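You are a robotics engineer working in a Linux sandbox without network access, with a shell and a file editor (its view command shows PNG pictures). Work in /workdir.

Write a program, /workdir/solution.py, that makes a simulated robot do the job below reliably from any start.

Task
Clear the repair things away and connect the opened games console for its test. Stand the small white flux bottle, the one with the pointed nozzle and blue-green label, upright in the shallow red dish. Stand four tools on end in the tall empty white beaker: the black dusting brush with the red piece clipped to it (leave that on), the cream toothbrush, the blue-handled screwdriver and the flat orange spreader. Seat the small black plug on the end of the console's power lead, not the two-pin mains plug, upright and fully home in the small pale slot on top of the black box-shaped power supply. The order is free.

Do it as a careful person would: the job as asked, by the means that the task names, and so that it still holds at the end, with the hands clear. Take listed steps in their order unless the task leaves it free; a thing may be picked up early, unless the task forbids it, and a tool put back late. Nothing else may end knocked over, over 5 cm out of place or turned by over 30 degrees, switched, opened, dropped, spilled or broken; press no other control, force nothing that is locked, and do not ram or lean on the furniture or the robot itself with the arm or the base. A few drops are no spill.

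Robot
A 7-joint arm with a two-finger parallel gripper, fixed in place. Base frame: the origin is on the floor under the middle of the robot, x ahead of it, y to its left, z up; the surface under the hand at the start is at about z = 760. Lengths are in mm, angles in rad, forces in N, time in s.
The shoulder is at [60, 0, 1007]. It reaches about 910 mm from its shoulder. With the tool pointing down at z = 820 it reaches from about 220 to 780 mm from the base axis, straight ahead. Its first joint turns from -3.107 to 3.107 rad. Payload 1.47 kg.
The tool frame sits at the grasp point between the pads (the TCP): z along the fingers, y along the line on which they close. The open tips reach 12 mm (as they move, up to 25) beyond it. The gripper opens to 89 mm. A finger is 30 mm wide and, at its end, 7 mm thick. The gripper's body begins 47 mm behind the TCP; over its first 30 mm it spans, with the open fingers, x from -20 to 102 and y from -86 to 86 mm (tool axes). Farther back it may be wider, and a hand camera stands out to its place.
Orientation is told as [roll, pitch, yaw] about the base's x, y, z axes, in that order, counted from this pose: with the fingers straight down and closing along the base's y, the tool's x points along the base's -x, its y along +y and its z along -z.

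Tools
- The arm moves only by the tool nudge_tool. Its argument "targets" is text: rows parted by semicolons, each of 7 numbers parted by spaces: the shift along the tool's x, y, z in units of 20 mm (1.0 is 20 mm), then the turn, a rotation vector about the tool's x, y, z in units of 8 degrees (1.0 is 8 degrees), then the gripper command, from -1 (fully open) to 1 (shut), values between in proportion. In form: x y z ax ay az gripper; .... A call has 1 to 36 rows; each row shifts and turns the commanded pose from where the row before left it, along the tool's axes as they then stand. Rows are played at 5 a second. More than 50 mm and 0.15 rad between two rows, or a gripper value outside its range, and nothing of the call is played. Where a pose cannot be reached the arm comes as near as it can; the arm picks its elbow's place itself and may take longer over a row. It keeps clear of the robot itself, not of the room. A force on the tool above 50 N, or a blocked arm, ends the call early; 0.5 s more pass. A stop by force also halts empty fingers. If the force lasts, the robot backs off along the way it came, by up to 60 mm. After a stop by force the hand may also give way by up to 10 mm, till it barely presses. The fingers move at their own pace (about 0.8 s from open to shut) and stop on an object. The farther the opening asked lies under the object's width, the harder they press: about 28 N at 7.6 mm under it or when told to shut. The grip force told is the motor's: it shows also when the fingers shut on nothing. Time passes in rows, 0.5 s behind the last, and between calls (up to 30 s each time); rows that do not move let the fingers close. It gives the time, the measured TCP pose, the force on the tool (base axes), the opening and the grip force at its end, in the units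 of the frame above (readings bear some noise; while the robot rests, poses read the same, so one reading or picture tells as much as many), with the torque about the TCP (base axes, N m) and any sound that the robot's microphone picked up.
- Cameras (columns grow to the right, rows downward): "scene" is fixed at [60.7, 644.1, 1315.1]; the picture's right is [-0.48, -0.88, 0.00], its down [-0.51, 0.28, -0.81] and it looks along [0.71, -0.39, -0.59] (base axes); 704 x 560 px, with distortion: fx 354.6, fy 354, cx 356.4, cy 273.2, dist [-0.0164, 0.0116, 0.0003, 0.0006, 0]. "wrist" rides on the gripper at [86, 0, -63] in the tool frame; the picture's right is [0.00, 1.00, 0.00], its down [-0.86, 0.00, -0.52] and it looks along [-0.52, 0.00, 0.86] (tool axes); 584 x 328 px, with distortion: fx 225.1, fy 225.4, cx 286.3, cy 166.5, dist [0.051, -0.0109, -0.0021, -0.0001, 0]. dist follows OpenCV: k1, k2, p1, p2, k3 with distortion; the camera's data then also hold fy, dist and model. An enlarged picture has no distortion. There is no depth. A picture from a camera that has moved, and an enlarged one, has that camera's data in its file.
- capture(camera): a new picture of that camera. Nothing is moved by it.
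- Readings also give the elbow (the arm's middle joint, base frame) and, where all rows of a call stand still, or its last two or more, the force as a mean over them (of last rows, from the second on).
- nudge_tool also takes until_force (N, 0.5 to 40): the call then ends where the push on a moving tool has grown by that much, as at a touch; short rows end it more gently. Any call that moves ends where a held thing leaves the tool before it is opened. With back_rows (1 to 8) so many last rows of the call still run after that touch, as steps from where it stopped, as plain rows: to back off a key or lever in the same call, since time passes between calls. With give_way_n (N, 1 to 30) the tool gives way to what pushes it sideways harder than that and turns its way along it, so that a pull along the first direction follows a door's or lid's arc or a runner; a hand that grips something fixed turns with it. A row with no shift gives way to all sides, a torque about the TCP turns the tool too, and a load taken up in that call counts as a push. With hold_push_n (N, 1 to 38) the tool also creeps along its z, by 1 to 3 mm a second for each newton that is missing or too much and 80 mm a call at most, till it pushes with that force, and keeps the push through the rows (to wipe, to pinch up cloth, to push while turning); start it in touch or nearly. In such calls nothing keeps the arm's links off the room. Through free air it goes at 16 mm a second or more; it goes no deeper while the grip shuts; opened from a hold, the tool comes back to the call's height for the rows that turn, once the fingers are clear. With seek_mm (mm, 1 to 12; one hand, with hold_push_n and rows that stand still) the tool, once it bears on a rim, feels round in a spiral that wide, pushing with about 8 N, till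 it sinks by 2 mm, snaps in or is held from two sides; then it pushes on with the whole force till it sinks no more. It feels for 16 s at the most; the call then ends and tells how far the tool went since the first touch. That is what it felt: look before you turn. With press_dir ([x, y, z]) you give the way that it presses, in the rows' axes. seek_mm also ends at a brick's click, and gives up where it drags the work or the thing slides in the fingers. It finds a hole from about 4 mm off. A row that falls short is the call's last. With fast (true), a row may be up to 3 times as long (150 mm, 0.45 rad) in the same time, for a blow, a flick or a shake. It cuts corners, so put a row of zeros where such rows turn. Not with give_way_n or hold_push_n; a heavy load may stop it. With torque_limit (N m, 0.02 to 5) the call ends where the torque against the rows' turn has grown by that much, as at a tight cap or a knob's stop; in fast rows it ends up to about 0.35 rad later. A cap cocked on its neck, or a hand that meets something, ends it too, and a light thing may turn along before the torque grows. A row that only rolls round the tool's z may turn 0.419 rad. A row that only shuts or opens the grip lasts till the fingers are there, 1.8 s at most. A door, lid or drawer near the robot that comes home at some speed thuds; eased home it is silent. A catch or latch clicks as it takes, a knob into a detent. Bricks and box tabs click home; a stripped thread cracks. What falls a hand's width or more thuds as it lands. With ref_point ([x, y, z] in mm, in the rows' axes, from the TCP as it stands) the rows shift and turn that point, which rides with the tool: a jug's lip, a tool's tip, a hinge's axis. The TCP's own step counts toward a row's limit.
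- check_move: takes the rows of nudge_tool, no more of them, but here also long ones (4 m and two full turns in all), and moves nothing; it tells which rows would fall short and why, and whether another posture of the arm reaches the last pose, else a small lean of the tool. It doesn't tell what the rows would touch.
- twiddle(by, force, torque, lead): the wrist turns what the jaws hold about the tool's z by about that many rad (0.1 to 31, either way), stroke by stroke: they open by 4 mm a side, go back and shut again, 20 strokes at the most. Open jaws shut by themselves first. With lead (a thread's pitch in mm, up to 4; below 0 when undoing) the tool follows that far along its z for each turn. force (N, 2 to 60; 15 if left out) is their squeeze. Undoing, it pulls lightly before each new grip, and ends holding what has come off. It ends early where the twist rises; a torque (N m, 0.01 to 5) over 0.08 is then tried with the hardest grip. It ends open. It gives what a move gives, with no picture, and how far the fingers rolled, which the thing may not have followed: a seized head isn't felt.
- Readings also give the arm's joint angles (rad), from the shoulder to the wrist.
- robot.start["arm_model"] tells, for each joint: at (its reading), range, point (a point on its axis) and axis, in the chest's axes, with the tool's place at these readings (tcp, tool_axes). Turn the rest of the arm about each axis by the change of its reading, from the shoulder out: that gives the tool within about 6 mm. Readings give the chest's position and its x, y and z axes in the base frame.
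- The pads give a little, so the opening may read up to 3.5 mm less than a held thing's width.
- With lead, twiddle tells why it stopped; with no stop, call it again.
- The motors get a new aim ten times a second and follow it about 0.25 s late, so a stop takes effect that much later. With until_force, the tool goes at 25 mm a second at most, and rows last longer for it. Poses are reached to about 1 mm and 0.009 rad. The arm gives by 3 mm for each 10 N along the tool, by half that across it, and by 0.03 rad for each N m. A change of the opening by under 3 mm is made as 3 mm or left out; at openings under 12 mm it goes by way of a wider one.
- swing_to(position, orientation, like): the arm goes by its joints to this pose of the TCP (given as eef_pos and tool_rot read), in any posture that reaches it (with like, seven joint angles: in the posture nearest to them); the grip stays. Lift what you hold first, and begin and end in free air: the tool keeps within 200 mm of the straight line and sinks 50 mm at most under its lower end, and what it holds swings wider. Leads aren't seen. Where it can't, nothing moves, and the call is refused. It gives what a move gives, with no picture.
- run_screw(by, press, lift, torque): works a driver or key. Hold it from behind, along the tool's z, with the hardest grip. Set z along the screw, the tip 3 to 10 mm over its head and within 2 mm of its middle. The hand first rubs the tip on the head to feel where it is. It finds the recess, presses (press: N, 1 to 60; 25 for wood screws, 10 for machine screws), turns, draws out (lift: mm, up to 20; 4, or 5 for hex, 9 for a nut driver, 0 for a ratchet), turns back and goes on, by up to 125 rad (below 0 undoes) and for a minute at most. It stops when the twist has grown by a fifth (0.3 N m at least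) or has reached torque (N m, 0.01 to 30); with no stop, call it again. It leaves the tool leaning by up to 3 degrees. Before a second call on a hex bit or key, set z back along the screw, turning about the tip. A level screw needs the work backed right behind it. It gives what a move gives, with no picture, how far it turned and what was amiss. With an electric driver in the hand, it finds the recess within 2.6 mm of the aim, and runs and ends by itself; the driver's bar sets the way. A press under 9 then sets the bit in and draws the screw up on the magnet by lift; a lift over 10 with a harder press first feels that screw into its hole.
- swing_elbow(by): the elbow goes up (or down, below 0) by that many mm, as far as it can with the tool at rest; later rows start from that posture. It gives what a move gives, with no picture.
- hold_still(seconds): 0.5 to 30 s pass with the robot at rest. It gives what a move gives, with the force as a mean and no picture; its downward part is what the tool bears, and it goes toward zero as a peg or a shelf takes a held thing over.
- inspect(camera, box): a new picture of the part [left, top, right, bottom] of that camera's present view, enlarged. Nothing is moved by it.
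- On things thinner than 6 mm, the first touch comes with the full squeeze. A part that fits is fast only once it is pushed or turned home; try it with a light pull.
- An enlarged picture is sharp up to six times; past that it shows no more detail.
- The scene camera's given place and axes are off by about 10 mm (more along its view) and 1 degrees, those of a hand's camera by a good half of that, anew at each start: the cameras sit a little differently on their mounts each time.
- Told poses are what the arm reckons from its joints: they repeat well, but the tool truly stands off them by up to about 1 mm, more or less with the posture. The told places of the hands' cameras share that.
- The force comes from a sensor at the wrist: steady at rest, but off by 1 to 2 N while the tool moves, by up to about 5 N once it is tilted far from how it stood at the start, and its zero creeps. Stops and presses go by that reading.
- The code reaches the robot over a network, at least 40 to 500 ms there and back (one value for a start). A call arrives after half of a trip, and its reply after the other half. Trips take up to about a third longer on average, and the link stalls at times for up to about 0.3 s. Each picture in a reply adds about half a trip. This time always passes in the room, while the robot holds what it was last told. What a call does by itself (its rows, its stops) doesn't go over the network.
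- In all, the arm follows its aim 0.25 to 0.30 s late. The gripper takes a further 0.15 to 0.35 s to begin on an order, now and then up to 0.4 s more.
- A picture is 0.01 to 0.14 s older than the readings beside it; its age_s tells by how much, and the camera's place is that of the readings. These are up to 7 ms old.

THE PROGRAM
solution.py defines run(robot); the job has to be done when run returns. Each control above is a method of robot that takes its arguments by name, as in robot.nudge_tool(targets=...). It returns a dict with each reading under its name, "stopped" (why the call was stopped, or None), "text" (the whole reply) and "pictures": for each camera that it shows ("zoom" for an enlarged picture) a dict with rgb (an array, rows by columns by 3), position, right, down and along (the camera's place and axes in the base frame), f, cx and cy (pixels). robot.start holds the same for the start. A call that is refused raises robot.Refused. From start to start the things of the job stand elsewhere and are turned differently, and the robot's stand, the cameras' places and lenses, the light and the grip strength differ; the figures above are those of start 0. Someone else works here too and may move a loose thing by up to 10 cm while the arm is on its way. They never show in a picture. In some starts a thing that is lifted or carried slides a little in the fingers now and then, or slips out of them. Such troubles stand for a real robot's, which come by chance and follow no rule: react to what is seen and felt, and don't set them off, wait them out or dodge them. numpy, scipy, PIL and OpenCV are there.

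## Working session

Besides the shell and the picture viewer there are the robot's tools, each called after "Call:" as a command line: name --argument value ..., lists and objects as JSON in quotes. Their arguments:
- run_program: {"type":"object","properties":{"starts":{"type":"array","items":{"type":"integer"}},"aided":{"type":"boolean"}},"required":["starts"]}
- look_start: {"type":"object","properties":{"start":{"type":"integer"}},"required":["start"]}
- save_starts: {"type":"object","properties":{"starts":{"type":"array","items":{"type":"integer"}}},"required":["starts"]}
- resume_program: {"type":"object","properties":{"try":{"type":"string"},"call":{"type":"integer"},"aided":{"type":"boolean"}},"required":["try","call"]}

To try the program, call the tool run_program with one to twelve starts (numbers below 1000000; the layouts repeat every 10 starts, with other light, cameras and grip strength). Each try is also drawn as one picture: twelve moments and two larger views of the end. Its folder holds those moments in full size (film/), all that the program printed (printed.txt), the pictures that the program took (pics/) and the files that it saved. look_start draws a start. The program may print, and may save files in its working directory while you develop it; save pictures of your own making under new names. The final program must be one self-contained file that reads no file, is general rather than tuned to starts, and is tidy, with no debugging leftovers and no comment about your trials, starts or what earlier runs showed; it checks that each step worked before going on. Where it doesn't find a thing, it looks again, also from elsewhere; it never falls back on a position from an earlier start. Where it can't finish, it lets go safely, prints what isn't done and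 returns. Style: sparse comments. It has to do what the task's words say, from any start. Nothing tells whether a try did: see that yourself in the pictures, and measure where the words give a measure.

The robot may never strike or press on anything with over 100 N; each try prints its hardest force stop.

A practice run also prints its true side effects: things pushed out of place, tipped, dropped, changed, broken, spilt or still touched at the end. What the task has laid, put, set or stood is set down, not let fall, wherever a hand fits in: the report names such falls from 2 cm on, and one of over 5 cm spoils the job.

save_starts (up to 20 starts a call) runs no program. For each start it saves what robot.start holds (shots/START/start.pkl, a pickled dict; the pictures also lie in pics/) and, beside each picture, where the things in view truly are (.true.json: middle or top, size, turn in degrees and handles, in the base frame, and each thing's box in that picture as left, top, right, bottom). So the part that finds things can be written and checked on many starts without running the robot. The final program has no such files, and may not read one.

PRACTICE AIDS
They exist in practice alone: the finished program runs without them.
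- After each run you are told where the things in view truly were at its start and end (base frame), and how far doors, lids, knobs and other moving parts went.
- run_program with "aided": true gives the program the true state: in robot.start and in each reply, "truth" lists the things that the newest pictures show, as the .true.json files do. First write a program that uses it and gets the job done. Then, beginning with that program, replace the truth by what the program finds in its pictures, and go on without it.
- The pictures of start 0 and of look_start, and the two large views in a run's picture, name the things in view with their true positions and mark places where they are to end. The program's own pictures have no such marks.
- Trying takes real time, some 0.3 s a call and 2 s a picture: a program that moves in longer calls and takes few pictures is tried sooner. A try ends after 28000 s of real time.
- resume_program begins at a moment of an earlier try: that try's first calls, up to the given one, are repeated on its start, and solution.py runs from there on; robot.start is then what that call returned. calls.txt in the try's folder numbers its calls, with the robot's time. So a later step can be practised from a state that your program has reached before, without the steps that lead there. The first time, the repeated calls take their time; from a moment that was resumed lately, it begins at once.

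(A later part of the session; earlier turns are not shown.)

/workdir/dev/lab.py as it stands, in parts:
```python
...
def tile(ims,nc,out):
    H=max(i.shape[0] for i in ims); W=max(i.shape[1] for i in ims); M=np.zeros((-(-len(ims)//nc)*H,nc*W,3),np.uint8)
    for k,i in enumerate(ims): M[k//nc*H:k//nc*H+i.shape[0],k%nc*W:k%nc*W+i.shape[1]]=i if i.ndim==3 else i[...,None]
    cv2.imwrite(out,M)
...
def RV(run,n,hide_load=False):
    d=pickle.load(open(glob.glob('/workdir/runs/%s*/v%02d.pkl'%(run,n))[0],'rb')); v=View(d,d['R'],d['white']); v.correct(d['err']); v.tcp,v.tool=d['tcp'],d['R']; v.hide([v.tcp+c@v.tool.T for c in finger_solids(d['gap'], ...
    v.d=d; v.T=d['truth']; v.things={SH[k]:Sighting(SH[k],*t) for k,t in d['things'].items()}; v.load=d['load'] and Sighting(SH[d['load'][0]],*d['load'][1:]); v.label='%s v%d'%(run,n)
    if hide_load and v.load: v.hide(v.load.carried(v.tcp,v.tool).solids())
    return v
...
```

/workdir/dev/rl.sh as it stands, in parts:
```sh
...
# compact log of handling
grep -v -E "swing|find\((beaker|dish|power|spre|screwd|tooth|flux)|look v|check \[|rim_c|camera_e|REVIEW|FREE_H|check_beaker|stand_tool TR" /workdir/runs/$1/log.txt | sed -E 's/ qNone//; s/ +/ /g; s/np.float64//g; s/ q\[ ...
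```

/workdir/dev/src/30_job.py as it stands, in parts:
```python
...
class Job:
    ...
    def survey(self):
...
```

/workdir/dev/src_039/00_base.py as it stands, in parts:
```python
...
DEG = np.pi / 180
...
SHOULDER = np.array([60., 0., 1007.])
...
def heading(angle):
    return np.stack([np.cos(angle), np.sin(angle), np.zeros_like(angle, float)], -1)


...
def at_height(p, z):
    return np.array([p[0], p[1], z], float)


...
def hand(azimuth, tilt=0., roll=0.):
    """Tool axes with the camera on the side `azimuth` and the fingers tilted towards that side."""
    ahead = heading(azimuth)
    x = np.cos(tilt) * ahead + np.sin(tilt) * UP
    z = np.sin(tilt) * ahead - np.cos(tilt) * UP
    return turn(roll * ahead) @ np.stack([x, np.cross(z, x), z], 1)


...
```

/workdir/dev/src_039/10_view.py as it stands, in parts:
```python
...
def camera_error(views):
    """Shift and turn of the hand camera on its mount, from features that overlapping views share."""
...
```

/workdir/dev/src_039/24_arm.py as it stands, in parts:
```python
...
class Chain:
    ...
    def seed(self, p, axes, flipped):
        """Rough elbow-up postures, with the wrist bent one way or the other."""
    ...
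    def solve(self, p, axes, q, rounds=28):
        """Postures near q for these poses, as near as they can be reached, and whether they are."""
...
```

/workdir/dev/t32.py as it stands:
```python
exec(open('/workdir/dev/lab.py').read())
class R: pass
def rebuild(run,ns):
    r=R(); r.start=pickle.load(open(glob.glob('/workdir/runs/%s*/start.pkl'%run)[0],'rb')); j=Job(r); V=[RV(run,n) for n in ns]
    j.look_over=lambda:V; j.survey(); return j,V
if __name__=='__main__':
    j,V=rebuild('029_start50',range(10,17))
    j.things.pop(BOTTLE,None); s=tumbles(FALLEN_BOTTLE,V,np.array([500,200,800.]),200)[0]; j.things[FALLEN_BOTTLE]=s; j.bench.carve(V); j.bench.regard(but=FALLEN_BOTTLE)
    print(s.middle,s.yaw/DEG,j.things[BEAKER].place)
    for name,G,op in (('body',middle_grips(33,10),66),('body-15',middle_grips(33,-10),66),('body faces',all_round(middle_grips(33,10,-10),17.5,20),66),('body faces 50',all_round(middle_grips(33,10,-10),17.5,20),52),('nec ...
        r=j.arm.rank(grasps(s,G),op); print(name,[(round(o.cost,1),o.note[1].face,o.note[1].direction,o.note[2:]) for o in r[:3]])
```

Call:
run_program --starts '[83,90,91,92,93,94,95,96,97,98,99]'

```text
start 83: the program ran to its end; ended at 453 s after 235 calls; force stops 0; side effects: none; picture: runs/044_start83/film.png
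truly, at the start (base frame, mm): flux bottle middle [442.0, 741.0, 803.0], turned -156.0 degrees; screw dish top [690.0, 110.0, 764.0], turned -90.0 degrees; dusting brush middle [818.0, 241.0, 769.0], turned -81.0 degrees; water beaker middle [364.0, -119.0, 825.0], turned -103.0 degrees; toothbrush middle [366.0, 493.0, 767.0], turned 37.0 degrees; torx screwdriver middle [406.0, 348.0, 767.0], turned -75.0 degrees; paste spreader middle [288.0, 133.0, 764.0], turned -111.0 degrees; console lead plug middle [688.0, 277.0, 771.0], turned -89.0 degrees; console power supply middle [560.0, 255.0, 784.0], turned 180.0 degrees; alcohol bottle cap middle [524.0, 472.0, 924.0], turned -88.0 degrees; isopropyl alcohol bottle middle [524.0, 472.0, 844.0], turned -88.0 degrees; 12 V key middle [520.0, 258.0, 810.0], slid to -0.0 (shut 0.0, open 2.0)
truly, at the end (base frame, mm): flux bottle middle [688.0, 109.0, 807.0], turned 119.0 degrees; screw dish top [690.0, 110.0, 764.0], turned -90.0 degrees; dusting brush middle [363.0, -117.0, 829.0], turned -178.0 degrees; water beaker middle [364.0, -119.0, 825.0], turned -103.0 degrees; toothbrush middle [379.0, -153.0, 857.0], turned 115.0 degrees; torx screwdriver middle [355.0, -98.0, 828.0], turned -98.0 degrees; console lead plug middle [621.0, 264.0, 818.0], turned -94.0 degrees; console power supply middle [560.0, 255.0, 784.0], turned -180.0 degrees; flux bottle nozzle cap middle [688.0, 109.0, 861.0], turned 119.0 degrees; soldering station power key middle [640.0, 28.0, 846.0], slid to -0.0 (shut 0.0, open 2.0); temperature dial middle [682.0, -24.0, 853.0], turned to -120.0 degrees (shut -120.0, open 120.0); soldering station middle [670.0, 0.0, 802.0], turned -90.0 degrees; practice board middle [605.0, 155.0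, 770.0], turned -90.0 degrees; screw dish middle [690.0, 110.0, 770.0], turned -90.0 degrees; 12 V key middle [520.0, 258.0, 810.0], slid to -0.0 (shut 0.0, open 2.0); power brick cord middle [690.0, 315.0, 797.0]
truly, parts that move: 12 V key slides from 0 (shut) to 2 (open) mm: -0 at the start, -0 to -0 on the way, -0 at the end; resistor box lid turns from 0 (shut) to 105 (open) degrees: -0 at the start, -0 to -0 on the way, -0 at the end; cooling fan rotor turns from 0 (shut) to 360 (open) degrees: -0 at the start, -0.2 to -0 on the way, -0.2 at the end; soldering station power key slides from 0 (shut) to 2 (open) mm: -0 at the start, -0 to -0 on the way, -0 at the end; temperature dial turns from -120 (shut) to 120 (open) degrees: -120 at the start, -120 to -120 on the way, -120 at the end; fume extractor key slides from 0 (shut) to 2 (open) mm: -0 at the start, -0 to -0 on the way, -0 at the end; brass wool slides from 0 (shut) to 12 (open) mm: -0 at the start, -0 to -0 on the way, -0 at the end; near box latch turns from 0 (shut) to 90 (open) degrees: -0 at the start, -0 to -0 on the way, -0 at the end
Trouble: the brush slipped out of the fingers.
All done.

start 90: the program ran to its end; ended at 382 s after 195 calls; force stops 0; side effects: none; picture: runs/044_start90/film.png
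truly, at the start (base frame, mm): flux bottle middle [560.0, 663.0, 803.0], turned -145.0 degrees; screw dish top [740.0, 110.0, 764.0], turned -90.0 degrees; dusting brush middle [868.0, 241.0, 769.0], turned -81.0 degrees; water beaker middle [460.0, 138.0, 825.0], turned -8.0 degrees; toothbrush middle [349.0, 53.0, 767.0], turned -104.0 degrees; torx screwdriver middle [401.0, 537.0, 767.0], turned -45.0 degrees; paste spreader middle [378.0, 388.0, 764.0], turned -8.0 degrees; console lead plug middle [738.0, 277.0, 771.0], turned -89.0 degrees; console power supply middle [610.0, 255.0, 784.0], turned 180.0 degrees; soldering iron lead middle [580.0, -6.0, 769.0]; soldering station power key middle [690.0, 28.0, 846.0], slid to -0.0 (shut 0.0, open 2.0)
truly, at the end (base frame, mm): flux bottle middle [739.0, 111.0, 807.0], turned 125.0 degrees; screw dish top [740.0, 110.0, 764.0], turned -90.0 degrees; dusting brush middle [463.0, 143.0, 826.0], turned -42.0 degrees; water beaker middle [460.0, 138.0, 825.0], turned -8.0 degrees; toothbrush middle [473.0, 166.0, 854.0], turned 82.0 degrees; torx screwdriver middle [466.0, 115.0, 828.0], turned 75.0 degrees; paste spreader middle [442.0, 121.0, 826.0], turned -132.0 degrees; console lead plug middle [671.0, 263.0, 818.0], turned -93.0 degrees; console power supply middle [610.0, 255.0, 784.0], turned -180.0 degrees; flux bottle nozzle cap middle [739.0, 111.0, 861.0], turned 125.0 degrees; soldering station power key middle [690.0, 28.0, 846.0], slid to -0.0 (shut 0.0, open 2.0); temperature dial middle [732.0, -24.0, 853.0], turned to -120.0 degrees (shut -120.0, open 120.0); soldering station middle [720.0, 0.0, 802.0], turned -90.0 degrees; screw dish middle [740.0, 110.0, 770.0], turned -90.0 degrees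; practice board middle [655.0, 155.0, 770.0], turned -90.0 degrees; case screw middle [825.0, 117.0, 762.0], turned -49.0 degrees
truly, parts that move: soldering station power key slides from 0 (shut) to 2 (open) mm: -0 at the start, -0 to -0 on the way, -0 at the end; brass wool slides from 0 (shut) to 12 (open) mm: -0 at the start, -0 to -0 on the way, -0 at the end; temperature dial turns from -120 (shut) to 120 (open) degrees: -120 at the start, -120 to -120 on the way, -120 at the end; 12 V key slides from 0 (shut) to 2 (open) mm: -0 at the start, -0 to -0 on the way, -0 at the end; cooling fan rotor turns from 0 (shut) to 360 (open) degrees: -0 at the start, -0.2 to -0 on the way, -0.2 at the end; resistor box lid turns from 0 (shut) to 105 (open) degrees: -0 at the start, -0 to -0 on the way, -0 at the end; near box latch turns from 0 (shut) to 90 (open) degrees: -0 at the start, -0 to -0 on the way, -0 at the end
All done.

start 91: the program ran to its end; ended at 418 s after 207 calls; force stops 0; side effects: none; picture: runs/044_start91/film.png
truly, at the start (base frame, mm): flux bottle middle [543.0, 535.0, 803.0], turned -104.0 degrees; screw dish top [690.0, -90.0, 764.0], turned -90.0 degrees; dusting brush middle [818.0, 41.0, 769.0], turned -81.0 degrees; water beaker middle [402.0, -281.0, 825.0], turned 127.0 degrees; toothbrush middle [318.0, 20.0, 767.0], turned 154.0 degrees; torx screwdriver middle [447.0, 290.0, 767.0], turned -109.0 degrees; paste spreader middle [394.0, -136.0, 764.0], turned 18.0 degrees; console lead plug middle [688.0, 77.0, 771.0], turned -89.0 degrees; console power supply middle [560.0, 55.0, 784.0], turned 180.0 degrees
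truly, at the end (base frame, mm): flux bottle middle [690.0, -88.0, 807.0], turned -179.0 degrees; screw dish top [690.0, -90.0, 764.0], turned -90.0 degrees; dusting brush middle [405.0, -277.0, 826.0], turned -65.0 degrees; water beaker middle [402.0, -281.0, 825.0], turned 127.0 degrees; toothbrush middle [415.0, -258.0, 847.0], turned -69.0 degrees; torx screwdriver middle [393.0, -299.0, 827.0], turned 27.0 degrees; paste spreader middle [380.0, -288.0, 826.0], turned 41.0 degrees; console lead plug middle [621.0, 64.0, 818.0], turned -94.0 degrees; console power supply middle [560.0, 55.0, 784.0], turned -180.0 degrees; flux bottle nozzle cap middle [690.0, -88.0, 861.0], turned -179.0 degrees; soldering station power key middle [640.0, -172.0, 846.0], slid to -0.0 (shut 0.0, open 2.0); temperature dial middle [682.0, -224.0, 853.0], turned to -120.0 degrees (shut -120.0, open 120.0); soldering station middle [670.0, -200.0, 802.0], turned -90.0 degrees; screw dish middle [690.0, -90.0, 770.0], turned -90.0 degrees; practice board middle [605.0, -45.0, 770.0], turned -90.0 degrees; 12 V key middle [520.0, 58.0, 810.0], slid to -0.0 (shut 0.0, open 2.0)
truly, parts that move: soldering station power key slides from 0 (shut) to 2 (open) mm: -0 at the start, -0 to -0 on the way, -0 at the end; temperature dial turns from -120 (shut) to 120 (open) degrees: -120 at the start, -120 to -120 on the way, -120 at the end; 12 V key slides from 0 (shut) to 2 (open) mm: -0 at the start, -0 to -0 on the way, -0 at the end; brass wool slides from 0 (shut) to 12 (open) mm: -0 at the start, -0 to -0 on the way, -0 at the end; cooling fan rotor turns from 0 (shut) to 360 (open) degrees: -0 at the start, -0.1 to -0 on the way, -0.1 at the end; resistor box lid turns from 0 (shut)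 to 105 (open) degrees: -0 at the start, -0 to -0 on the way, -0 at the end; near box latch turns from 0 (shut) to 90 (open) degrees: -0 at the start, -0 to -0 on the way, -0 at the end
All done.

start 92: the program ran to its end; ended at 348 s after 221 calls; force stops 0; side effects: none; picture: runs/044_start92/film.png
truly, at the start (base frame, mm): flux bottle middle [373.0, 487.0, 803.0], turned -122.0 degrees; screw dish top [740.0, 60.0, 764.0], turned -90.0 degrees; dusting brush middle [868.0, 191.0, 769.0], turned -81.0 degrees; water beaker middle [358.0, -92.0, 825.0], turned -53.0 degrees; toothbrush middle [410.0, 156.0, 767.0], turned -90.0 degrees; torx screwdriver middle [373.0, 607.0, 767.0], turned 110.0 degrees; paste spreader middle [301.0, 347.0, 764.0], turned -87.0 degrees; console lead plug middle [738.0, 227.0, 771.0], turned -89.0 degrees; console power supply middle [610.0, 205.0, 784.0], turned 180.0 degrees; alcohol bottle cap middle [574.0, 422.0, 924.0], turned -88.0 degrees; flux bottle nozzle cap middle [373.0, 487.0, 857.0], turned -122.0 degrees; 12 V key middle [570.0, 208.0, 810.0], slid to -0.0 (shut 0.0, open 2.0)
truly, at the end (base frame, mm): flux bottle middle [737.0, 61.0, 807.0], turned -121.0 degrees; screw dish top [740.0, 60.0, 764.0], turned -90.0 degrees; dusting brush middle [363.0, -94.0, 826.0], turned -141.0 degrees; water beaker middle [358.0, -92.0, 825.0], turned -53.0 degrees; toothbrush middle [382.0, -121.0, 857.0], turned 126.0 degrees; torx screwdriver middle [354.0, -77.0, 826.0], turned -28.0 degrees; paste spreader middle [337.0, -83.0, 827.0], turned -27.0 degrees; console lead plug middle [671.0, 213.0, 818.0], turned -94.0 degrees; console power supply middle [610.0, 205.0, 784.0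], turned -180.0 degrees; flux bottle nozzle cap middle [737.0, 61.0, 861.0], turned -121.0 degrees; soldering station power key middle [690.0, -22.0, 846.0], slid to -0.0 (shut 0.0, open 2.0); temperature dial middle [732.0, -74.0, 853.0], turned to -120.0 degrees (shut -120.0, open 120.0); soldering station middle [720.0, -50.0, 802.0], turned -90.0 degrees; practice board middle [655.0, 105.0, 770.0], turned -90.0 degrees; screw dish middle [740.0, 60.0, 770.0], turned -90.0 degrees; 12 V key middle [570.0, 208.0, 810.0], slid to -0.0 (shut 0.0, open 2.0)
truly, parts that move: 12 V key slides from 0 (shut) to 2 (open) mm: -0 at the start, -0 to -0 on the way, -0 at the end; resistor box lid turns from 0 (shut) to 105 (open) degrees: -0 at the start, -0 to -0 on the way, -0 at the end; cooling fan rotor turns from 0 (shut) to 360 (open) degrees: -0 at the start, -0.2 to -0 on the way, -0.2 at the end; soldering station power key slides from 0 (shut) to 2 (open) mm: -0 at the start, -0 to -0 on the way, -0 at the end; temperature dial turns from -120 (shut) to 120 (open) degrees: -120 at the start, -120 to -120 on the way, -120 at the end; brass wool slides from 0 (shut) to 12 (open) mm: -0 at the start, -0 to -0 on the way, -0 at the end; near box latch turns from 0 (shut) to 90 (open) degrees: -0 at the start, -0 to -0 on the way, -0 at the end
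All done.

start 93: the program ran to its end; ended at 349 s after 209 calls; force stops 0; side effects: none; picture: runs/044_start93/film.png
truly, at the start (base frame, mm): flux bottle middle [442.0, 741.0, 803.0], turned -156.0 degrees; screw dish top [690.0, 110.0, 764.0], turned -90.0 degrees; dusting brush middle [818.0, 241.0, 769.0], turned -81.0 degrees; water beaker middle [364.0, -119.0, 825.0], turned -103.0 degrees; toothbrush middle [366.0, 493.0, 767.0], turned 37.0 degrees; torx screwdriver middle [406.0, 348.0, 767.0], turned -75.0 degrees; paste spreader middle [288.0, 133.0, 764.0], turned -111.0 degrees; console lead plug middle [688.0, 277.0, 771.0], turned -89.0 degrees; console power supply middle [560.0, 255.0, 784.0], turned 180.0 degrees; alcohol bottle cap middle [524.0, 472.0, 924.0], turned -88.0 degrees; 12 V key middle [520.0, 258.0, 810.0], slid to -0.0 (shut 0.0, open 2.0); isopropyl alcohol bottle middle [524.0, 472.0, 844.0], turned -88.0 degrees; console front cover middle [580.0, 451.0, 785.0], turned -90.0 degrees
truly, at the end (base frame, mm): flux bottle middle [688.0, 108.0, 807.0], turned 115.0 degrees; screw dish top [690.0, 110.0, 764.0], turned -90.0 degrees; dusting brush middle [369.0, -121.0, 826.0], turned -139.0 degrees; water beaker middle [364.0, -119.0, 825.0], turned -103.0 degrees; toothbrush middle [381.0, -152.0, 857.0], turned 110.0 degrees; torx screwdriver middle [357.0, -103.0, 826.0], turned -24.0 degrees; console lead plug middle [621.0, 263.0, 818.0], turned -94.0 degrees; console power supply middle [560.0, 255.0, 784.0], turned 180.0 degrees; flux bottle nozzle cap middle [688.0, 109.0, 861.0], turned 115.0 degrees; soldering station power key middle [640.0, 28.0, 846.0], slid to -0.0 (shut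 0.0, open 2.0); temperature dial middle [682.0, -24.0, 853.0], turned to -120.0 degrees (shut -120.0, open 120.0); soldering station middle [670.0, 0.0, 802.0], turned -90.0 degrees; practice board middle [605.0, 155.0, 770.0], turned -90.0 degrees; screw dish middle [690.0, 110.0, 770.0], turned -90.0 degrees; 12 V key middle [520.0, 258.0, 810.0], slid to -0.0 (shut 0.0, open 2.0); power brick cord middle [693.0, 315.0, 791.0]
truly, parts that move: 12 V key slides from 0 (shut) to 2 (open) mm: -0 at the start, -0 to -0 on the way, -0 at the end; resistor box lid turns from 0 (shut) to 105 (open) degrees: -0 at the start, -0 to -0 on the way, -0 at the end; cooling fan rotor turns from 0 (shut) to 360 (open) degrees: -0 at the start, -0.1 to -0 on the way, -0.1 at the end; soldering station power key slides from 0 (shut) to 2 (open) mm: -0 at the start, -0 to -0 on the way, -0 at the end; temperature dial turns from -120 (shut) to 120 (open) degrees: -120 at the start, -120 to -120 on the way, -120 at the end; brass wool slides from 0 (shut) to 12 (open) mm: -0 at the start, -0 to -0 on the way, -0 at the end; near box latch turns from 0 (shut) to 90 (open) degrees: -0 at the start, -0 to -0 on the way, -0 at the end
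All done.

start 94: the program ran to its end; ended at 549 s after 283 calls; force stops 0; side effects: none; picture: runs/044_start94/film.png
truly, at the start (base frame, mm): flux bottle middle [505.0, 557.0, 803.0], turned 111.0 degrees; screw dish top [690.0, 110.0, 764.0], turned -90.0 degrees; dusting brush middle [818.0, 241.0, 769.0], turned -81.0 degrees; water beaker middle [371.0, 43.0, 825.0], turned 10.0 degrees; toothbrush middle [309.0, 340.0, 767.0], turned 162.0 degrees; torx screwdriver middle [420.0, 539.0, 767.0], turned -53.0 degrees; paste spreader middle [257.0, 131.0, 764.0], turned 79.0 degrees; console lead plug middle [688.0, 277.0, 771.0], turned -89.0 degrees; console power supply middle [560.0, 255.0, 784.0], turned 180.0 degrees; soldering station power key middle [640.0, 28.0, 846.0], slid to -0.0 (shut 0.0, open 2.0); temperature dial middle [682.0, -24.0, 853.0], turned to -120.0 degrees (shut -120.0, open 120.0); soldering iron lead middle [530.0, -6.0, 769.0]
truly, at the end (base frame, mm): flux bottle middle [690.0, 112.0, 807.0], turned 66.0 degrees; screw dish top [690.0, 110.0, 764.0], turned -90.0 degrees; dusting brush middle [368.0, 34.0, 827.0], turned 157.0 degrees; water beaker middle [371.0, 43.0, 825.0], turned 10.0 degrees; toothbrush middle [349.0, 14.0, 858.0], turned 52.0 degrees; torx screwdriver middle [367.0, 49.0, 819.0], turned -161.0 degrees; console lead plug middle [621.0, 263.0, 818.0], turned -93.0 degrees; console power supply middle [560.0, 255.0, 784.0], turned 180.0 degrees; flux bottle nozzle cap middle [690.0, 112.0, 861.0], turned 66.0 degrees; soldering station power key middle [640.0, 28.0, 846.0], slid to -0.0 (shut 0.0, open 2.0); temperature dial middle [682.0, -24.0, 853.0], turned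 to -120.0 degrees (shut -120.0, open 120.0); practice board middle [605.0, 155.0, 770.0], turned -90.0 degrees; screw dish middle [690.0, 110.0, 770.0], turned -90.0 degrees; soldering station middle [670.0, 0.0, 802.0], turned -90.0 degrees; 12 V key middle [520.0, 258.0, 810.0], slid to -0.0 (shut 0.0, open 2.0); power brick cord middle [694.0, 314.0, 791.0]
truly, parts that move: soldering station power key slides from 0 (shut) to 2 (open) mm: -0 at the start, -0 to -0 on the way, -0 at the end; temperature dial turns from -120 (shut) to 120 (open) degrees: -120 at the start, -120 to -120 on the way, -120 at the end; brass wool slides from 0 (shut) to 12 (open) mm: -0 at the start, -0 to -0 on the way, -0 at the end; 12 V key slides from 0 (shut) to 2 (open) mm: -0 at the start, -0 to -0 on the way, -0 at the end; cooling fan rotor turns from 0 (shut) to 360 (open) degrees: -0 at the start, -0.2 to -0 on the way, -0.2 at the end; resistor box lid turns from 0 (shut) to 105 (open) degrees: -0 at the start, -0 to -0 on the way, -0 at the end; near box latch turns from 0 (shut) to 90 (open) degrees: -0 at the start, -0 to -0 on the way, -0 at the end
Trouble: there is no clear way for the hand.
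All done.

start 95: the program ran to its end; ended at 680 s after 411 calls; force stops 0; side effects: none; picture: runs/044_start95/film.png
truly, at the start (base frame, mm): flux bottle middle [425.0, 401.0, 803.0], turned 120.0 degrees; screw dish top [690.0, 160.0, 764.0], turned -90.0 degrees; dusting brush middle [818.0, 291.0, 769.0], turned -81.0 degrees; water beaker middle [329.0, -84.0, 825.0], turned 106.0 degrees; toothbrush middle [313.0, 612.0, 767.0], turned 141.0 degrees; torx screwdriver middle [381.0, 760.0, 767.0], turned 145.0 degrees; paste spreader middle [298.0, 420.0, 764.0], turned -122.0 degrees; console lead plug middle [688.0, 327.0, 771.0], turned -89.0 degrees; console power supply middle [560.0, 305.0, 784.0], turned 180.0 degrees; flux bottle nozzle cap middle [425.0, 401.0, 857.0], turned 120.0 degrees; 12 V key middle [520.0, 308.0, 810.0], slid to -0.0 (shut 0.0, open 2.0); alcohol bottle cap middle [524.0, 522.0, 924.0], turned -89.0 degrees; practice board middle [605.0, 205.0, 770.0], turned -90.0 degrees; isopropyl alcohol bottle middle [524.0, 522.0, 844.0], turned -89.0 degrees; soldering station power key middle [640.0, 78.0, 846.0], slid to -0.0 (shut 0.0, open 2.0); soldering iron lead middle [530.0, 44.0, 769.0]
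truly, at the end (base frame, mm): flux bottle middle [690.0, 162.0, 807.0], turned 135.0 degrees; screw dish top [690.0, 160.0, 764.0], turned -90.0 degrees; dusting brush middle [332.0, -88.0, 827.0], turned -173.0 degrees; water beaker middle [329.0, -84.0, 825.0], turned 106.0 degrees; toothbrush middle [341.0, -119.0, 857.0], turned 114.0 degrees; torx screwdriver middle [364.0, 851.0, 767.0], turned 145.0 degrees; console lead plug middle [621.0, 313.0, 818.0], turned -94.0 degrees; console power supply middle [560.0, 305.0, 784.0], turned -180.0 degrees; flux bottle nozzle cap middle [690.0, 162.0, 861.0], turned 135.0 degrees; soldering station power key middle [640.0, 78.0, 846.0], slid to -0.0 (shut 0.0, open 2.0); temperature dial middle [682.0, 26.0, 853.0], turned to -120.0 degrees (shut -120.0, open 120.0); soldering station middle [670.0, 50.0, 802.0], turned -90.0 degrees; screw dish middle [690.0, 160.0, 770.0], turned -90.0 degrees; practice board middle [605.0, 205.0, 770.0], turned -90.0 degrees; soldering iron middle [657.0, -65.0, 800.0], turned 0.0 degrees; soldering iron lead middle [530.0, 44.0, 769.0]
truly, parts that move: 12 V key slides from 0 (shut) to 2 (open) mm: -0 at the start, -0 to -0 on the way, -0 at the end; soldering station power key slides from 0 (shut) to 2 (open) mm: -0 at the start, -0 to -0 on the way, -0 at the end; resistor box lid turns from 0 (shut) to 105 (open) degrees: -0 at the start, -0 to -0 on the way, -0 at the end; cooling fan rotor turns from 0 (shut) to 360 (open) degrees: -0 at the start, -0.3 to -0 on the way, -0.3 at the end; temperature dial turns from -120 (shut) to 120 (open) degrees: -120 at the start, -120 to -120 on the way, -120 at the end; fume extractor key slides from 0 (shut) to 2 (open) mm: -0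 at the start, -0 to -0 on the way, -0 at the end; extractor rotor turns from 0 (shut) to 360 (open) degrees: -0.3 at the start, -0.3 to -0.3 on the way, -0.3 at the end; brass wool slides from 0 (shut) to 12 (open) mm: -0 at the start, -0 to -0 on the way, -0 at the end
Trouble: there is no clear way for the hand.
Trouble: there is no clear way for the hand.
Trouble: there is no clear way for the hand.
Trouble: there is no clear way for the hand.
Trouble: there is no clear way for the hand.
Trouble: there is no clear way for the hand.
Trouble: there is no clear way for the hand.
Trouble: there is no clear way for the hand.
Not done: screwdriver.

start 96: the program ran to its end; ended at 434 s after 212 calls; force stops 0; side effects: none; picture: runs/044_start96/film.png
truly, at the start (base frame, mm): flux bottle middle [375.0, 545.0, 803.0], turned 111.0 degrees; screw dish top [690.0, 160.0, 764.0], turned -90.0 degrees; dusting brush middle [818.0, 291.0, 769.0], turned -81.0 degrees; water beaker middle [390.0, -61.0, 825.0], turned 47.0 degrees; toothbrush middle [284.0, 356.0, 767.0], turned 155.0 degrees; torx screwdriver middle [335.0, 715.0, 767.0], turned 142.0 degrees; paste spreader middle [411.0, 202.0, 764.0], turned 79.0 degrees; console lead plug middle [688.0, 327.0, 771.0], turned -89.0 degrees; console power supply middle [560.0, 305.0, 784.0], turned 180.0 degrees; alcohol bottle cap middle [524.0, 522.0, 924.0], turned -88.0 degrees; 12 V key middle [520.0, 308.0, 810.0], slid to -0.0 (shut 0.0, open 2.0); flux bottle nozzle cap middle [375.0, 545.0, 857.0], turned 111.0 degrees; isopropyl alcohol bottle middle [524.0, 522.0, 844.0], turned -88.0 degrees
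truly, at the end (base frame, mm): flux bottle middle [689.0, 160.0, 807.0], turned 80.0 degrees; screw dish top [690.0, 160.0, 764.0], turned -90.0 degrees; dusting brush middle [397.0, -67.0, 828.0], turned -131.0 degrees; water beaker middle [390.0, -61.0, 825.0], turned 47.0 degrees; toothbrush middle [412.0, -91.0, 858.0], turned 131.0 degrees; console lead plug middle [621.0, 313.0, 818.0], turned -95.0 degrees; console power supply middle [560.0, 305.0, 784.0], turned -180.0 degrees; flux bottle nozzle cap middle [689.0, 160.0, 861.0], turned 80.0 degrees; soldering station power key middle [640.0, 78.0, 846.0], slid to -0.0 (shut 0.0, open 2.0); temperature dial middle [682.0, 26.0, 853.0], turned to -120.0 degrees (shut -120.0, open 120.0); soldering station middle [670.0, 50.0, 802.0], turned -90.0 degrees; screw dish middle [690.0, 160.0, 770.0], turned -90.0 degrees; practice board middle [605.0, 205.0, 770.0], turned -90.0 degrees; soldering iron lead middle [530.0, 44.0, 769.0]; soldering iron middle [657.0, -65.0, 800.0], turned 0.0 degrees; 12 V key middle [520.0, 308.0, 810.0], slid to -0.0 (shut 0.0, open 2.0)
truly, parts that move: 12 V key slides from 0 (shut) to 2 (open) mm: -0 at the start, -0 to -0 on the way, -0 at the end; resistor box lid turns from 0 (shut) to 105 (open) degrees: -0 at the start, -0 to -0 on the way, -0 at the end; cooling fan rotor turns from 0 (shut) to 360 (open) degrees: -0 at the start, -0 to -0 on the way, -0 at the end; soldering station power key slides from 0 (shut) to 2 (open) mm: -0 at the start, -0 to -0 on the way, -0 at the end; temperature dial turns from -120 (shut) to 120 (open) degrees: -120 at the start, -120 to -120 on the way, -120 at the end; extractor rotor turns from 0 (shut) to 360 (open) degrees: -0.3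 at the start, -0.3 to -0.3 on the way, -0.3 at the end; brass wool slides from 0 (shut) to 12 (open) mm: -0 at the start, -0 to -0 on the way, -0 at the end; near box latch turns from 0 (shut) to 90 (open) degrees: -0 at the start, -0 to -0 on the way, -0 at the end
All done.

start 97: the program ran to its end; ended at 417 s after 236 calls; force stops 0; side effects: none; picture: runs/044_start97/film.png
truly, at the start (base frame, mm): flux bottle middle [420.0, 344.0, 803.0], turned -152.0 degrees; screw dish top [690.0, 60.0, 764.0], turned -90.0 degrees; dusting brush middle [818.0, 191.0, 769.0], turned -81.0 degrees; water beaker middle [394.0, -167.0, 825.0], turned 83.0 degrees; toothbrush middle [339.0, 367.0, 767.0], turned 105.0 degrees; torx screwdriver middle [368.0, 595.0, 767.0], turned -123.0 degrees; paste spreader middle [400.0, 184.0, 764.0], turned -92.0 degrees; console lead plug middle [688.0, 227.0, 771.0], turned -89.0 degrees; console power supply middle [560.0, 205.0, 784.0], turned 180.0 degrees; 12 V key middle [520.0, 208.0, 810.0], slid to -0.0 (shut 0.0, open 2.0); soldering station power key middle [640.0, -22.0, 846.0], slid to -0.0 (shut 0.0, open 2.0); soldering iron lead middle [530.0, -56.0, 769.0]; flux bottle nozzle cap middle [420.0, 344.0, 857.0], turned -152.0 degrees; temperature dial middle [682.0, -74.0, 853.0], turned to -120.0 degrees (shut -120.0, open 120.0); practice board middle [605.0, 105.0, 770.0], turned -90.0 degrees; alcohol bottle cap middle [524.0, 422.0, 924.0], turned -89.0 degrees
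truly, at the end (base frame, mm): flux bottle middle [691.0, 60.0, 807.0], turned 178.0 degrees; screw dish top [690.0, 60.0, 764.0], turned -90.0 degrees; dusting brush middle [409.0, -170.0, 829.0], turned -97.0 degrees; water beaker middle [392.0, -168.0, 825.0], turned 82.0 degrees; toothbrush middle [368.0, -138.0, 858.0], turned -72.0 degrees; torx screwdriver middle [395.0, -172.0, 818.0], turned 24.0 degrees; console lead plug middle [621.0, 213.0, 818.0], turned -95.0 degrees; console power supply middle [560.0, 205.0, 784.0], turned -180.0 degrees; flux bottle nozzle cap middle [691.0, 60.0, 861.0], turned 178.0 degrees; soldering station power key middle [640.0, -22.0, 846.0], slid to -0.0 (shut 0.0, open 2.0); temperature dial middle [682.0, -74.0, 853.0], turned to -120.0 degrees (shut -120.0, open 120.0); soldering station middle [670.0, -50.0, 802.0], turned -90.0 degrees; screw dish middle [690.0, 60.0, 770.0], turned -90.0 degrees; practice board middle [605.0, 105.0, 770.0], turned -90.0 degrees; soldering iron middle [657.0, -165.0, 800.0], turned 0.0 degrees; soldering iron lead middle [530.0, -56.0, 769.0]
truly, parts that move: 12 V key slides from 0 (shut) to 2 (open) mm: -0 at the start, -0 to -0 on the way, -0 at the end; soldering station power key slides from 0 (shut) to 2 (open) mm: -0 at the start, -0 to -0 on the way, -0 at the end; temperature dial turns from -120 (shut) to 120 (open) degrees: -120 at the start, -120 to -120 on the way, -120 at the end; resistor box lid turns from 0 (shut) to 105 (open) degrees: -0 at the start, -0 to -0 on the way, -0 at the end; cooling fan rotor turns from 0 (shut) to 360 (open) degrees: -0 at the start, -0 to -0 on the way, -0 at the end; brass wool slides from 0 (shut) to 12 (open) mm: -0 at the start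, -0 to -0 on the way, -0 at the end
All done.

start 98: the program ran to its end; ended at 340 s after 204 calls; force stops 0; side effects: none; picture: runs/044_start98/film.png
truly, at the start (base frame, mm): flux bottle middle [394.0, 472.0, 803.0], turned -59.0 degrees; screw dish top [690.0, 110.0, 764.0], turned -90.0 degrees; dusting brush middle [818.0, 241.0, 769.0], turned -81.0 degrees; water beaker middle [298.0, -4.0, 825.0], turned -169.0 degrees; toothbrush middle [286.0, 418.0, 767.0], turned 110.0 degrees; torx screwdriver middle [443.0, 699.0, 767.0], turned 49.0 degrees; paste spreader middle [331.0, 239.0, 764.0], turned -146.0 degrees; console lead plug middle [688.0, 277.0, 771.0], turned -89.0 degrees; console power supply middle [560.0, 255.0, 784.0], turned 180.0 degrees; soldering iron lead middle [530.0, -6.0, 769.0]; soldering station power key middle [640.0, 28.0, 846.0], slid to -0.0 (shut 0.0, open 2.0); temperature dial middle [682.0, -24.0, 853.0], turned to -120.0 degrees (shut -120.0, open 120.0); soldering iron middle [657.0, -115.0, 800.0], turned 0.0 degrees; brass wool middle [620.0, -210.0, 782.0], slid to -0.0 (shut 0.0, open 12.0); brass wool tip cleaner middle [620.0, -210.0, 774.0], turned -90.0 degrees; soldering station middle [670.0, 0.0, 802.0], turned -90.0 degrees
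truly, at the end (base frame, mm): flux bottle middle [689.0, 110.0, 807.0], turned -90.0 degrees; screw dish top [690.0, 110.0, 764.0], turned -90.0 degrees; dusting brush middle [302.0, -4.0, 826.0], turned -149.0 degrees; water beaker middle [298.0, -4.0, 825.0], turned -169.0 degrees; toothbrush middle [329.0, -22.0, 857.0], turned 149.0 degrees; torx screwdriver middle [289.0, -9.0, 819.0], turned 122.0 degrees; console lead plug middle [621.0, 263.0, 818.0], turned -95.0 degrees; console power supply middle [560.0, 255.0, 784.0], turned -180.0 degrees; flux bottle nozzle cap middle [689.0, 110.0, 861.0], turned -90.0 degrees; soldering station power key middle [640.0, 28.0, 846.0], slid to -0.0 (shut 0.0, open 2.0); temperature dial middle [682.0, -24.0, 853.0], turned to -120.0 degrees (shut -120.0, open 120.0); soldering station middle [670.0, 0.0, 802.0], turned -90.0 degrees; screw dish middle [690.0, 110.0, 770.0], turned -90.0 degrees; practice board middle [605.0, 155.0, 770.0], turned -90.0 degrees; soldering iron lead middle [530.0, -6.0, 769.0]; soldering iron middle [657.0, -115.0, 800.0], turned 0.0 degrees
truly, parts that move: soldering station power key slides from 0 (shut) to 2 (open) mm: -0 at the start, -0 to -0 on the way, -0 at the end; temperature dial turns from -120 (shut) to 120 (open) degrees: -120 at the start, -120 to -120 on the way, -120 at the end; brass wool slides from 0 (shut) to 12 (open) mm: -0 at the start, -0 to -0 on the way, -0 at the end; fume extractor key slides from 0 (shut) to 2 (open) mm: -0 at the start, -0 to -0 on the way, -0 at the end; 12 V key slides from 0 (shut) to 2 (open) mm: -0 at the start, -0 to -0 on the way, -0 at the end; cooling fan rotor turns from 0 (shut) to 360 (open) degrees: -0 at the start, -0.1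 to -0 on the way, -0.1 at the end; resistor box lid turns from 0 (shut) to 105 (open) degrees: -0 at the start, -0 to -0 on the way, -0 at the end; near box latch turns from 0 (shut) to 90 (open) degrees: -0 at the start, -0 to -0 on the way, -0 at the end
All done.

start 99: the program ran to its end; ended at 393 s after 225 calls; force stops 0; side effects: none; picture: runs/044_start99/film.png
truly, at the start (base frame, mm): flux bottle middle [357.0, 640.0, 803.0], turned 113.0 degrees; screw dish top [690.0, 60.0, 764.0], turned -90.0 degrees; dusting brush middle [818.0, 191.0, 769.0], turned -81.0 degrees; water beaker middle [354.0, -125.0, 825.0], turned -86.0 degrees; toothbrush middle [268.0, 211.0, 767.0], turned -122.0 degrees; torx screwdriver middle [419.0, 496.0, 767.0], turned 132.0 degrees; paste spreader middle [308.0, 372.0, 764.0], turned 79.0 degrees; console lead plug middle [688.0, 227.0, 771.0], turned -89.0 degrees; console power supply middle [560.0, 205.0, 784.0], turned 180.0 degrees; alcohol bottle cap middle [524.0, 422.0, 924.0], turned -89.0 degrees; 12 V key middle [520.0, 208.0, 810.0], slid to -0.0 (shut 0.0, open 2.0)
truly, at the end (base frame, mm): flux bottle middle [691.0, 61.0, 807.0], turned 41.0 degrees; screw dish top [690.0, 60.0, 764.0], turned -90.0 degrees; dusting brush middle [353.0, -114.0, 829.0], turned 13.0 degrees; water beaker middle [358.0, -127.0, 825.0], turned -89.0 degrees; toothbrush middle [356.0, -165.0, 857.0], turned 82.0 degrees; console lead plug middle [621.0, 213.0, 818.0], turned -95.0 degrees; console power supply middle [561.0, 205.0, 784.0], turned 180.0 degrees; flux bottle nozzle cap middle [691.0, 61.0, 861.0], turned 41.0 degrees; soldering station power key middle [640.0, -22.0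, 846.0], slid to -0.0 (shut 0.0, open 2.0); temperature dial middle [682.0, -74.0, 853.0], turned to -120.0 degrees (shut -120.0, open 120.0); practice board middle [605.0, 105.0, 770.0], turned -90.0 degrees; screw dish middle [690.0, 60.0, 770.0], turned -90.0 degrees; soldering station middle [670.0, -50.0, 802.0], turned -90.0 degrees; 12 V key middle [521.0, 208.0, 810.0], slid to -0.0 (shut 0.0, open 2.0); power brick cord middle [695.0, 265.0, 790.0]; soldering iron lead middle [530.0, -56.0, 769.0]
truly, parts that move: 12 V key slides from 0 (shut) to 2 (open) mm: -0 at the start, -0 to -0 on the way, -0 at the end; resistor box lid turns from 0 (shut) to 105 (open) degrees: -0 at the start, -0 to -0 on the way, -0 at the end; cooling fan rotor turns from 0 (shut) to 360 (open) degrees: -0 at the start, -0 to -0 on the way, -0 at the end; soldering station power key slides from 0 (shut) to 2 (open) mm: -0 at the start, -0 to -0 on the way, -0 at the end; temperature dial turns from -120 (shut) to 120 (open) degrees: -120 at the start, -120 to -120 on the way, -120 at the end; brass wool slides from 0 (shut) to 12 (open) mm: -0 at the start, -0 to -0 on the way, -0 at the end
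All done.
```

```bash
cd /workdir && grep -v -E "swing|nudge|find\((dish|power|spre|tooth|flux|brush|beaker)|look v" runs/044_start95/log.txt | sed -E 's/ +/ /g; s/ q\[[^]]*\]//; s/np.float64//g; s/\[[0-9.]*s\]$//' | cut -c1-150 | awk '/^STAND_TOOL screw/{n++} n==1' | head -14; echo; grep -B22 -m1 "TROUBLE" runs/044_start94/log.txt | grep -v -E "look v" | sed -E 's/ +/ /g; s/np.float64//g; s/\[[0-9.]*s\]$//' | cut -c1-210
```

```text
STAND_TOOL screwdriver (#54)
 direct/turning [(4.4), (5.6)]
PICK screwdriver (#54)
 chose opt [426.2 720. 790.5] z[-0.13 0.6 -0.79] cost 4.4 grip[-53. 0. 1.5] face 0.0 dir 0.0 (38, -42, 0) of 3 no. 0
 find(screwdriver [v13]) -> screwdriver@[382.9 756.8 760. ] yaw 145 pitch -0 sc 0.91 
 close_on(opt [427. 722.7 790.5] z[-0.14 0.6 -0.79] cost 4.1 grip[-53. 0. 1.5] face 0.0 dir 0.0 (38, -42, 0) qNone) -> False 
 find(screwdriver [v14]) -> screwdriver@[366.4 847.1 760. ] yaw 145 pitch -0 sc 0.83 
 pick TROUBLE there is no clear way for the hand
 stand_tool TROUBLE there is no clear way for the hand
FREE_HAND (#68)
REVIEW [screwdriver] (#69)
 rim_centre(v15 [328.5 -84.2 890. ]) -> [329.7 -85.3 886.6] 
 check_beaker() -> [spreader] 
SURVEY (#73)

PICK screwdriver (#64)
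 #65 t128 nudge [ 371.7 -7.2 1036.6] F[-0.2 0. 0.2] gap 47.6
 #66 t130 swing [364.9 197.2 990.3] F[0.6 0.2 0.5] gap 47.6
 #67 t133 swing [358.1 401.7 943.8] F[0.3 0.3 0.4] gap 47.6
 #68 t135 swing [352.1 604.7 897.6] F[ 0.3 -0.7 0.4] gap 47.6
 chose opt [383.1 584.8 790.5] z[ 0.52 -0.33 -0.79] cost 1.6 grip[-53. 0. 1.5] face 0.0 dir 0.0 (38, 20, 0) q[ 1.3 1.1 0. 0.7 -0.6 1.6 2. ] of 12 no. 0
 find(screwdriver [v13]) -> screwdriver@[418.6 540.1 760. ] yaw -53 pitch -0 sc 0.93 
 #71 t139 nudge!4.5 [366. 595.7 849.4] F[-0.1 -0.7 0.2] gap 47.6
 #72 t142 nudge!3.5 [379.7 586.8 803.5] F[0.3 0. 0.3] gap 47.2
 #73 t145 nudge!2.5 [384.4 583.9 791.4] F[-0.2 -0.3 0.3] gap 47.6
 #74 t147 nudge [384.1 584.1 791.3] F[-0.1 -0.3 0.4] gap 0.0
 close_on(opt [383.4 584.2 790.5] z[ 0.52 -0.33 -0.79] cost 1.3 grip[-53. 0. 1.5] face 0.0 dir 0.0 (38, 20, 0) qNone) -> False 
 #75 t149 nudge [384.1 584.1 791.2] F[-0.1 -0.5 0.4] gap 48.0
 #76 t151 nudge [352.6 604.7 897.4] F[-0.1 -0.3 0.3] gap 48.0
 find(screwdriver [v14]) -> None 
 #78 t153 nudge [352.4 604.4 897.4] F[ 0.1 -0.1 0.1] gap 88.8
 #79 t155 swing [ 372.1 552.1 1067. ] F[ 0.1 -0.2 -0.3] gap 88.8
 find(screwdriver [v15]) -> screwdriver@[416. 630.7 760. ] yaw -54 pitch -0 sc 0.86 
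 #81 t158 nudge [ 372. 552.5 1066.6] F[-0.2 -0.3 0.4] gap 48.0
 pick TROUBLE there is no clear way for the hand
```

```bash
cd /workdir && cat > dev/t39.py <<'EOF'
exec(open('/workdir/dev/t32.py').read().split("if __name__")[0])
def build(run,ns=range(1,8)):
    r=R(); r.start=pickle.load(open('/workdir/runs/%s/start.pkl'%run,'rb')); j=Job(r); V=[RV(run,n) for n in ns]; camera_error(V)
    j.look_over=lambda:V; j.survey(); return j
if __name__=='__main__':
    j=build('044_start95'); ch=j.arm.chain; print(ch.low,ch.high)
    for low in (.45,.25,.1):
        ch.low[3]=low; row=[]
        for tilt in (0,30,45,55,62,70):
            r=np.arange(650,1000,5.); p=at_height(SHOULDER,785)+r[:,None]*heading(1.); ax=np.tile(hand(1.,tilt*DEG),(len(r),1,1))
            q,ok=ch.solve(p,ax,ch.seed(p,ax,False),60); row.append(r[ok].max() if ok.any() else 0)
        print(low,row)
EOF
python3 dev/t39.py
```

```text
[-2.98 -1.95 -2.98  0.45 -2.98 -1.59 -2.98] [2.98 1.99 2.98 3.09 2.98 3.04 2.98]
0.45 [np.float64(720.0), np.float64(835.0), np.float64(865.0), np.float64(875.0), np.float64(875.0), 0]
0.25 [np.float64(725.0), np.float64(835.0), np.float64(870.0), np.float64(880.0), np.float64(880.0), np.float64(870.0)]
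0.1 [np.float64(725.0), np.float64(835.0), np.float64(870.0), np.float64(880.0), np.float64(880.0), np.float64(870.0)]
```

```bash
cd /workdir; ls dev/src; wc -l dev/src/*.py; cat dev/build.sh; ls | head -50
```

```text
00_base.py
10_view.py
20_things.py
22_bench.py
24_arm.py
28_plans.py
30_job.py
   79 dev/src/00_base.py
  179 dev/src/10_view.py
  268 dev/src/20_things.py
   94 dev/src/22_bench.py
  302 dev/src/24_arm.py
  151 dev/src/28_plans.py
  489 dev/src/30_job.py
 1562 total
#!/bin/bash
cd /workdir
if [ "$1" = final ]; then cat dev/src/*.py > solution.py; else cat dev/src/*.py dev/overlay.py $1 > solution.py; fi
python3 -m pyflakes solution.py 2>/dev/null | head; wc -l solution.py
dev
pics
runs
shots
solution.py
start0
v
```

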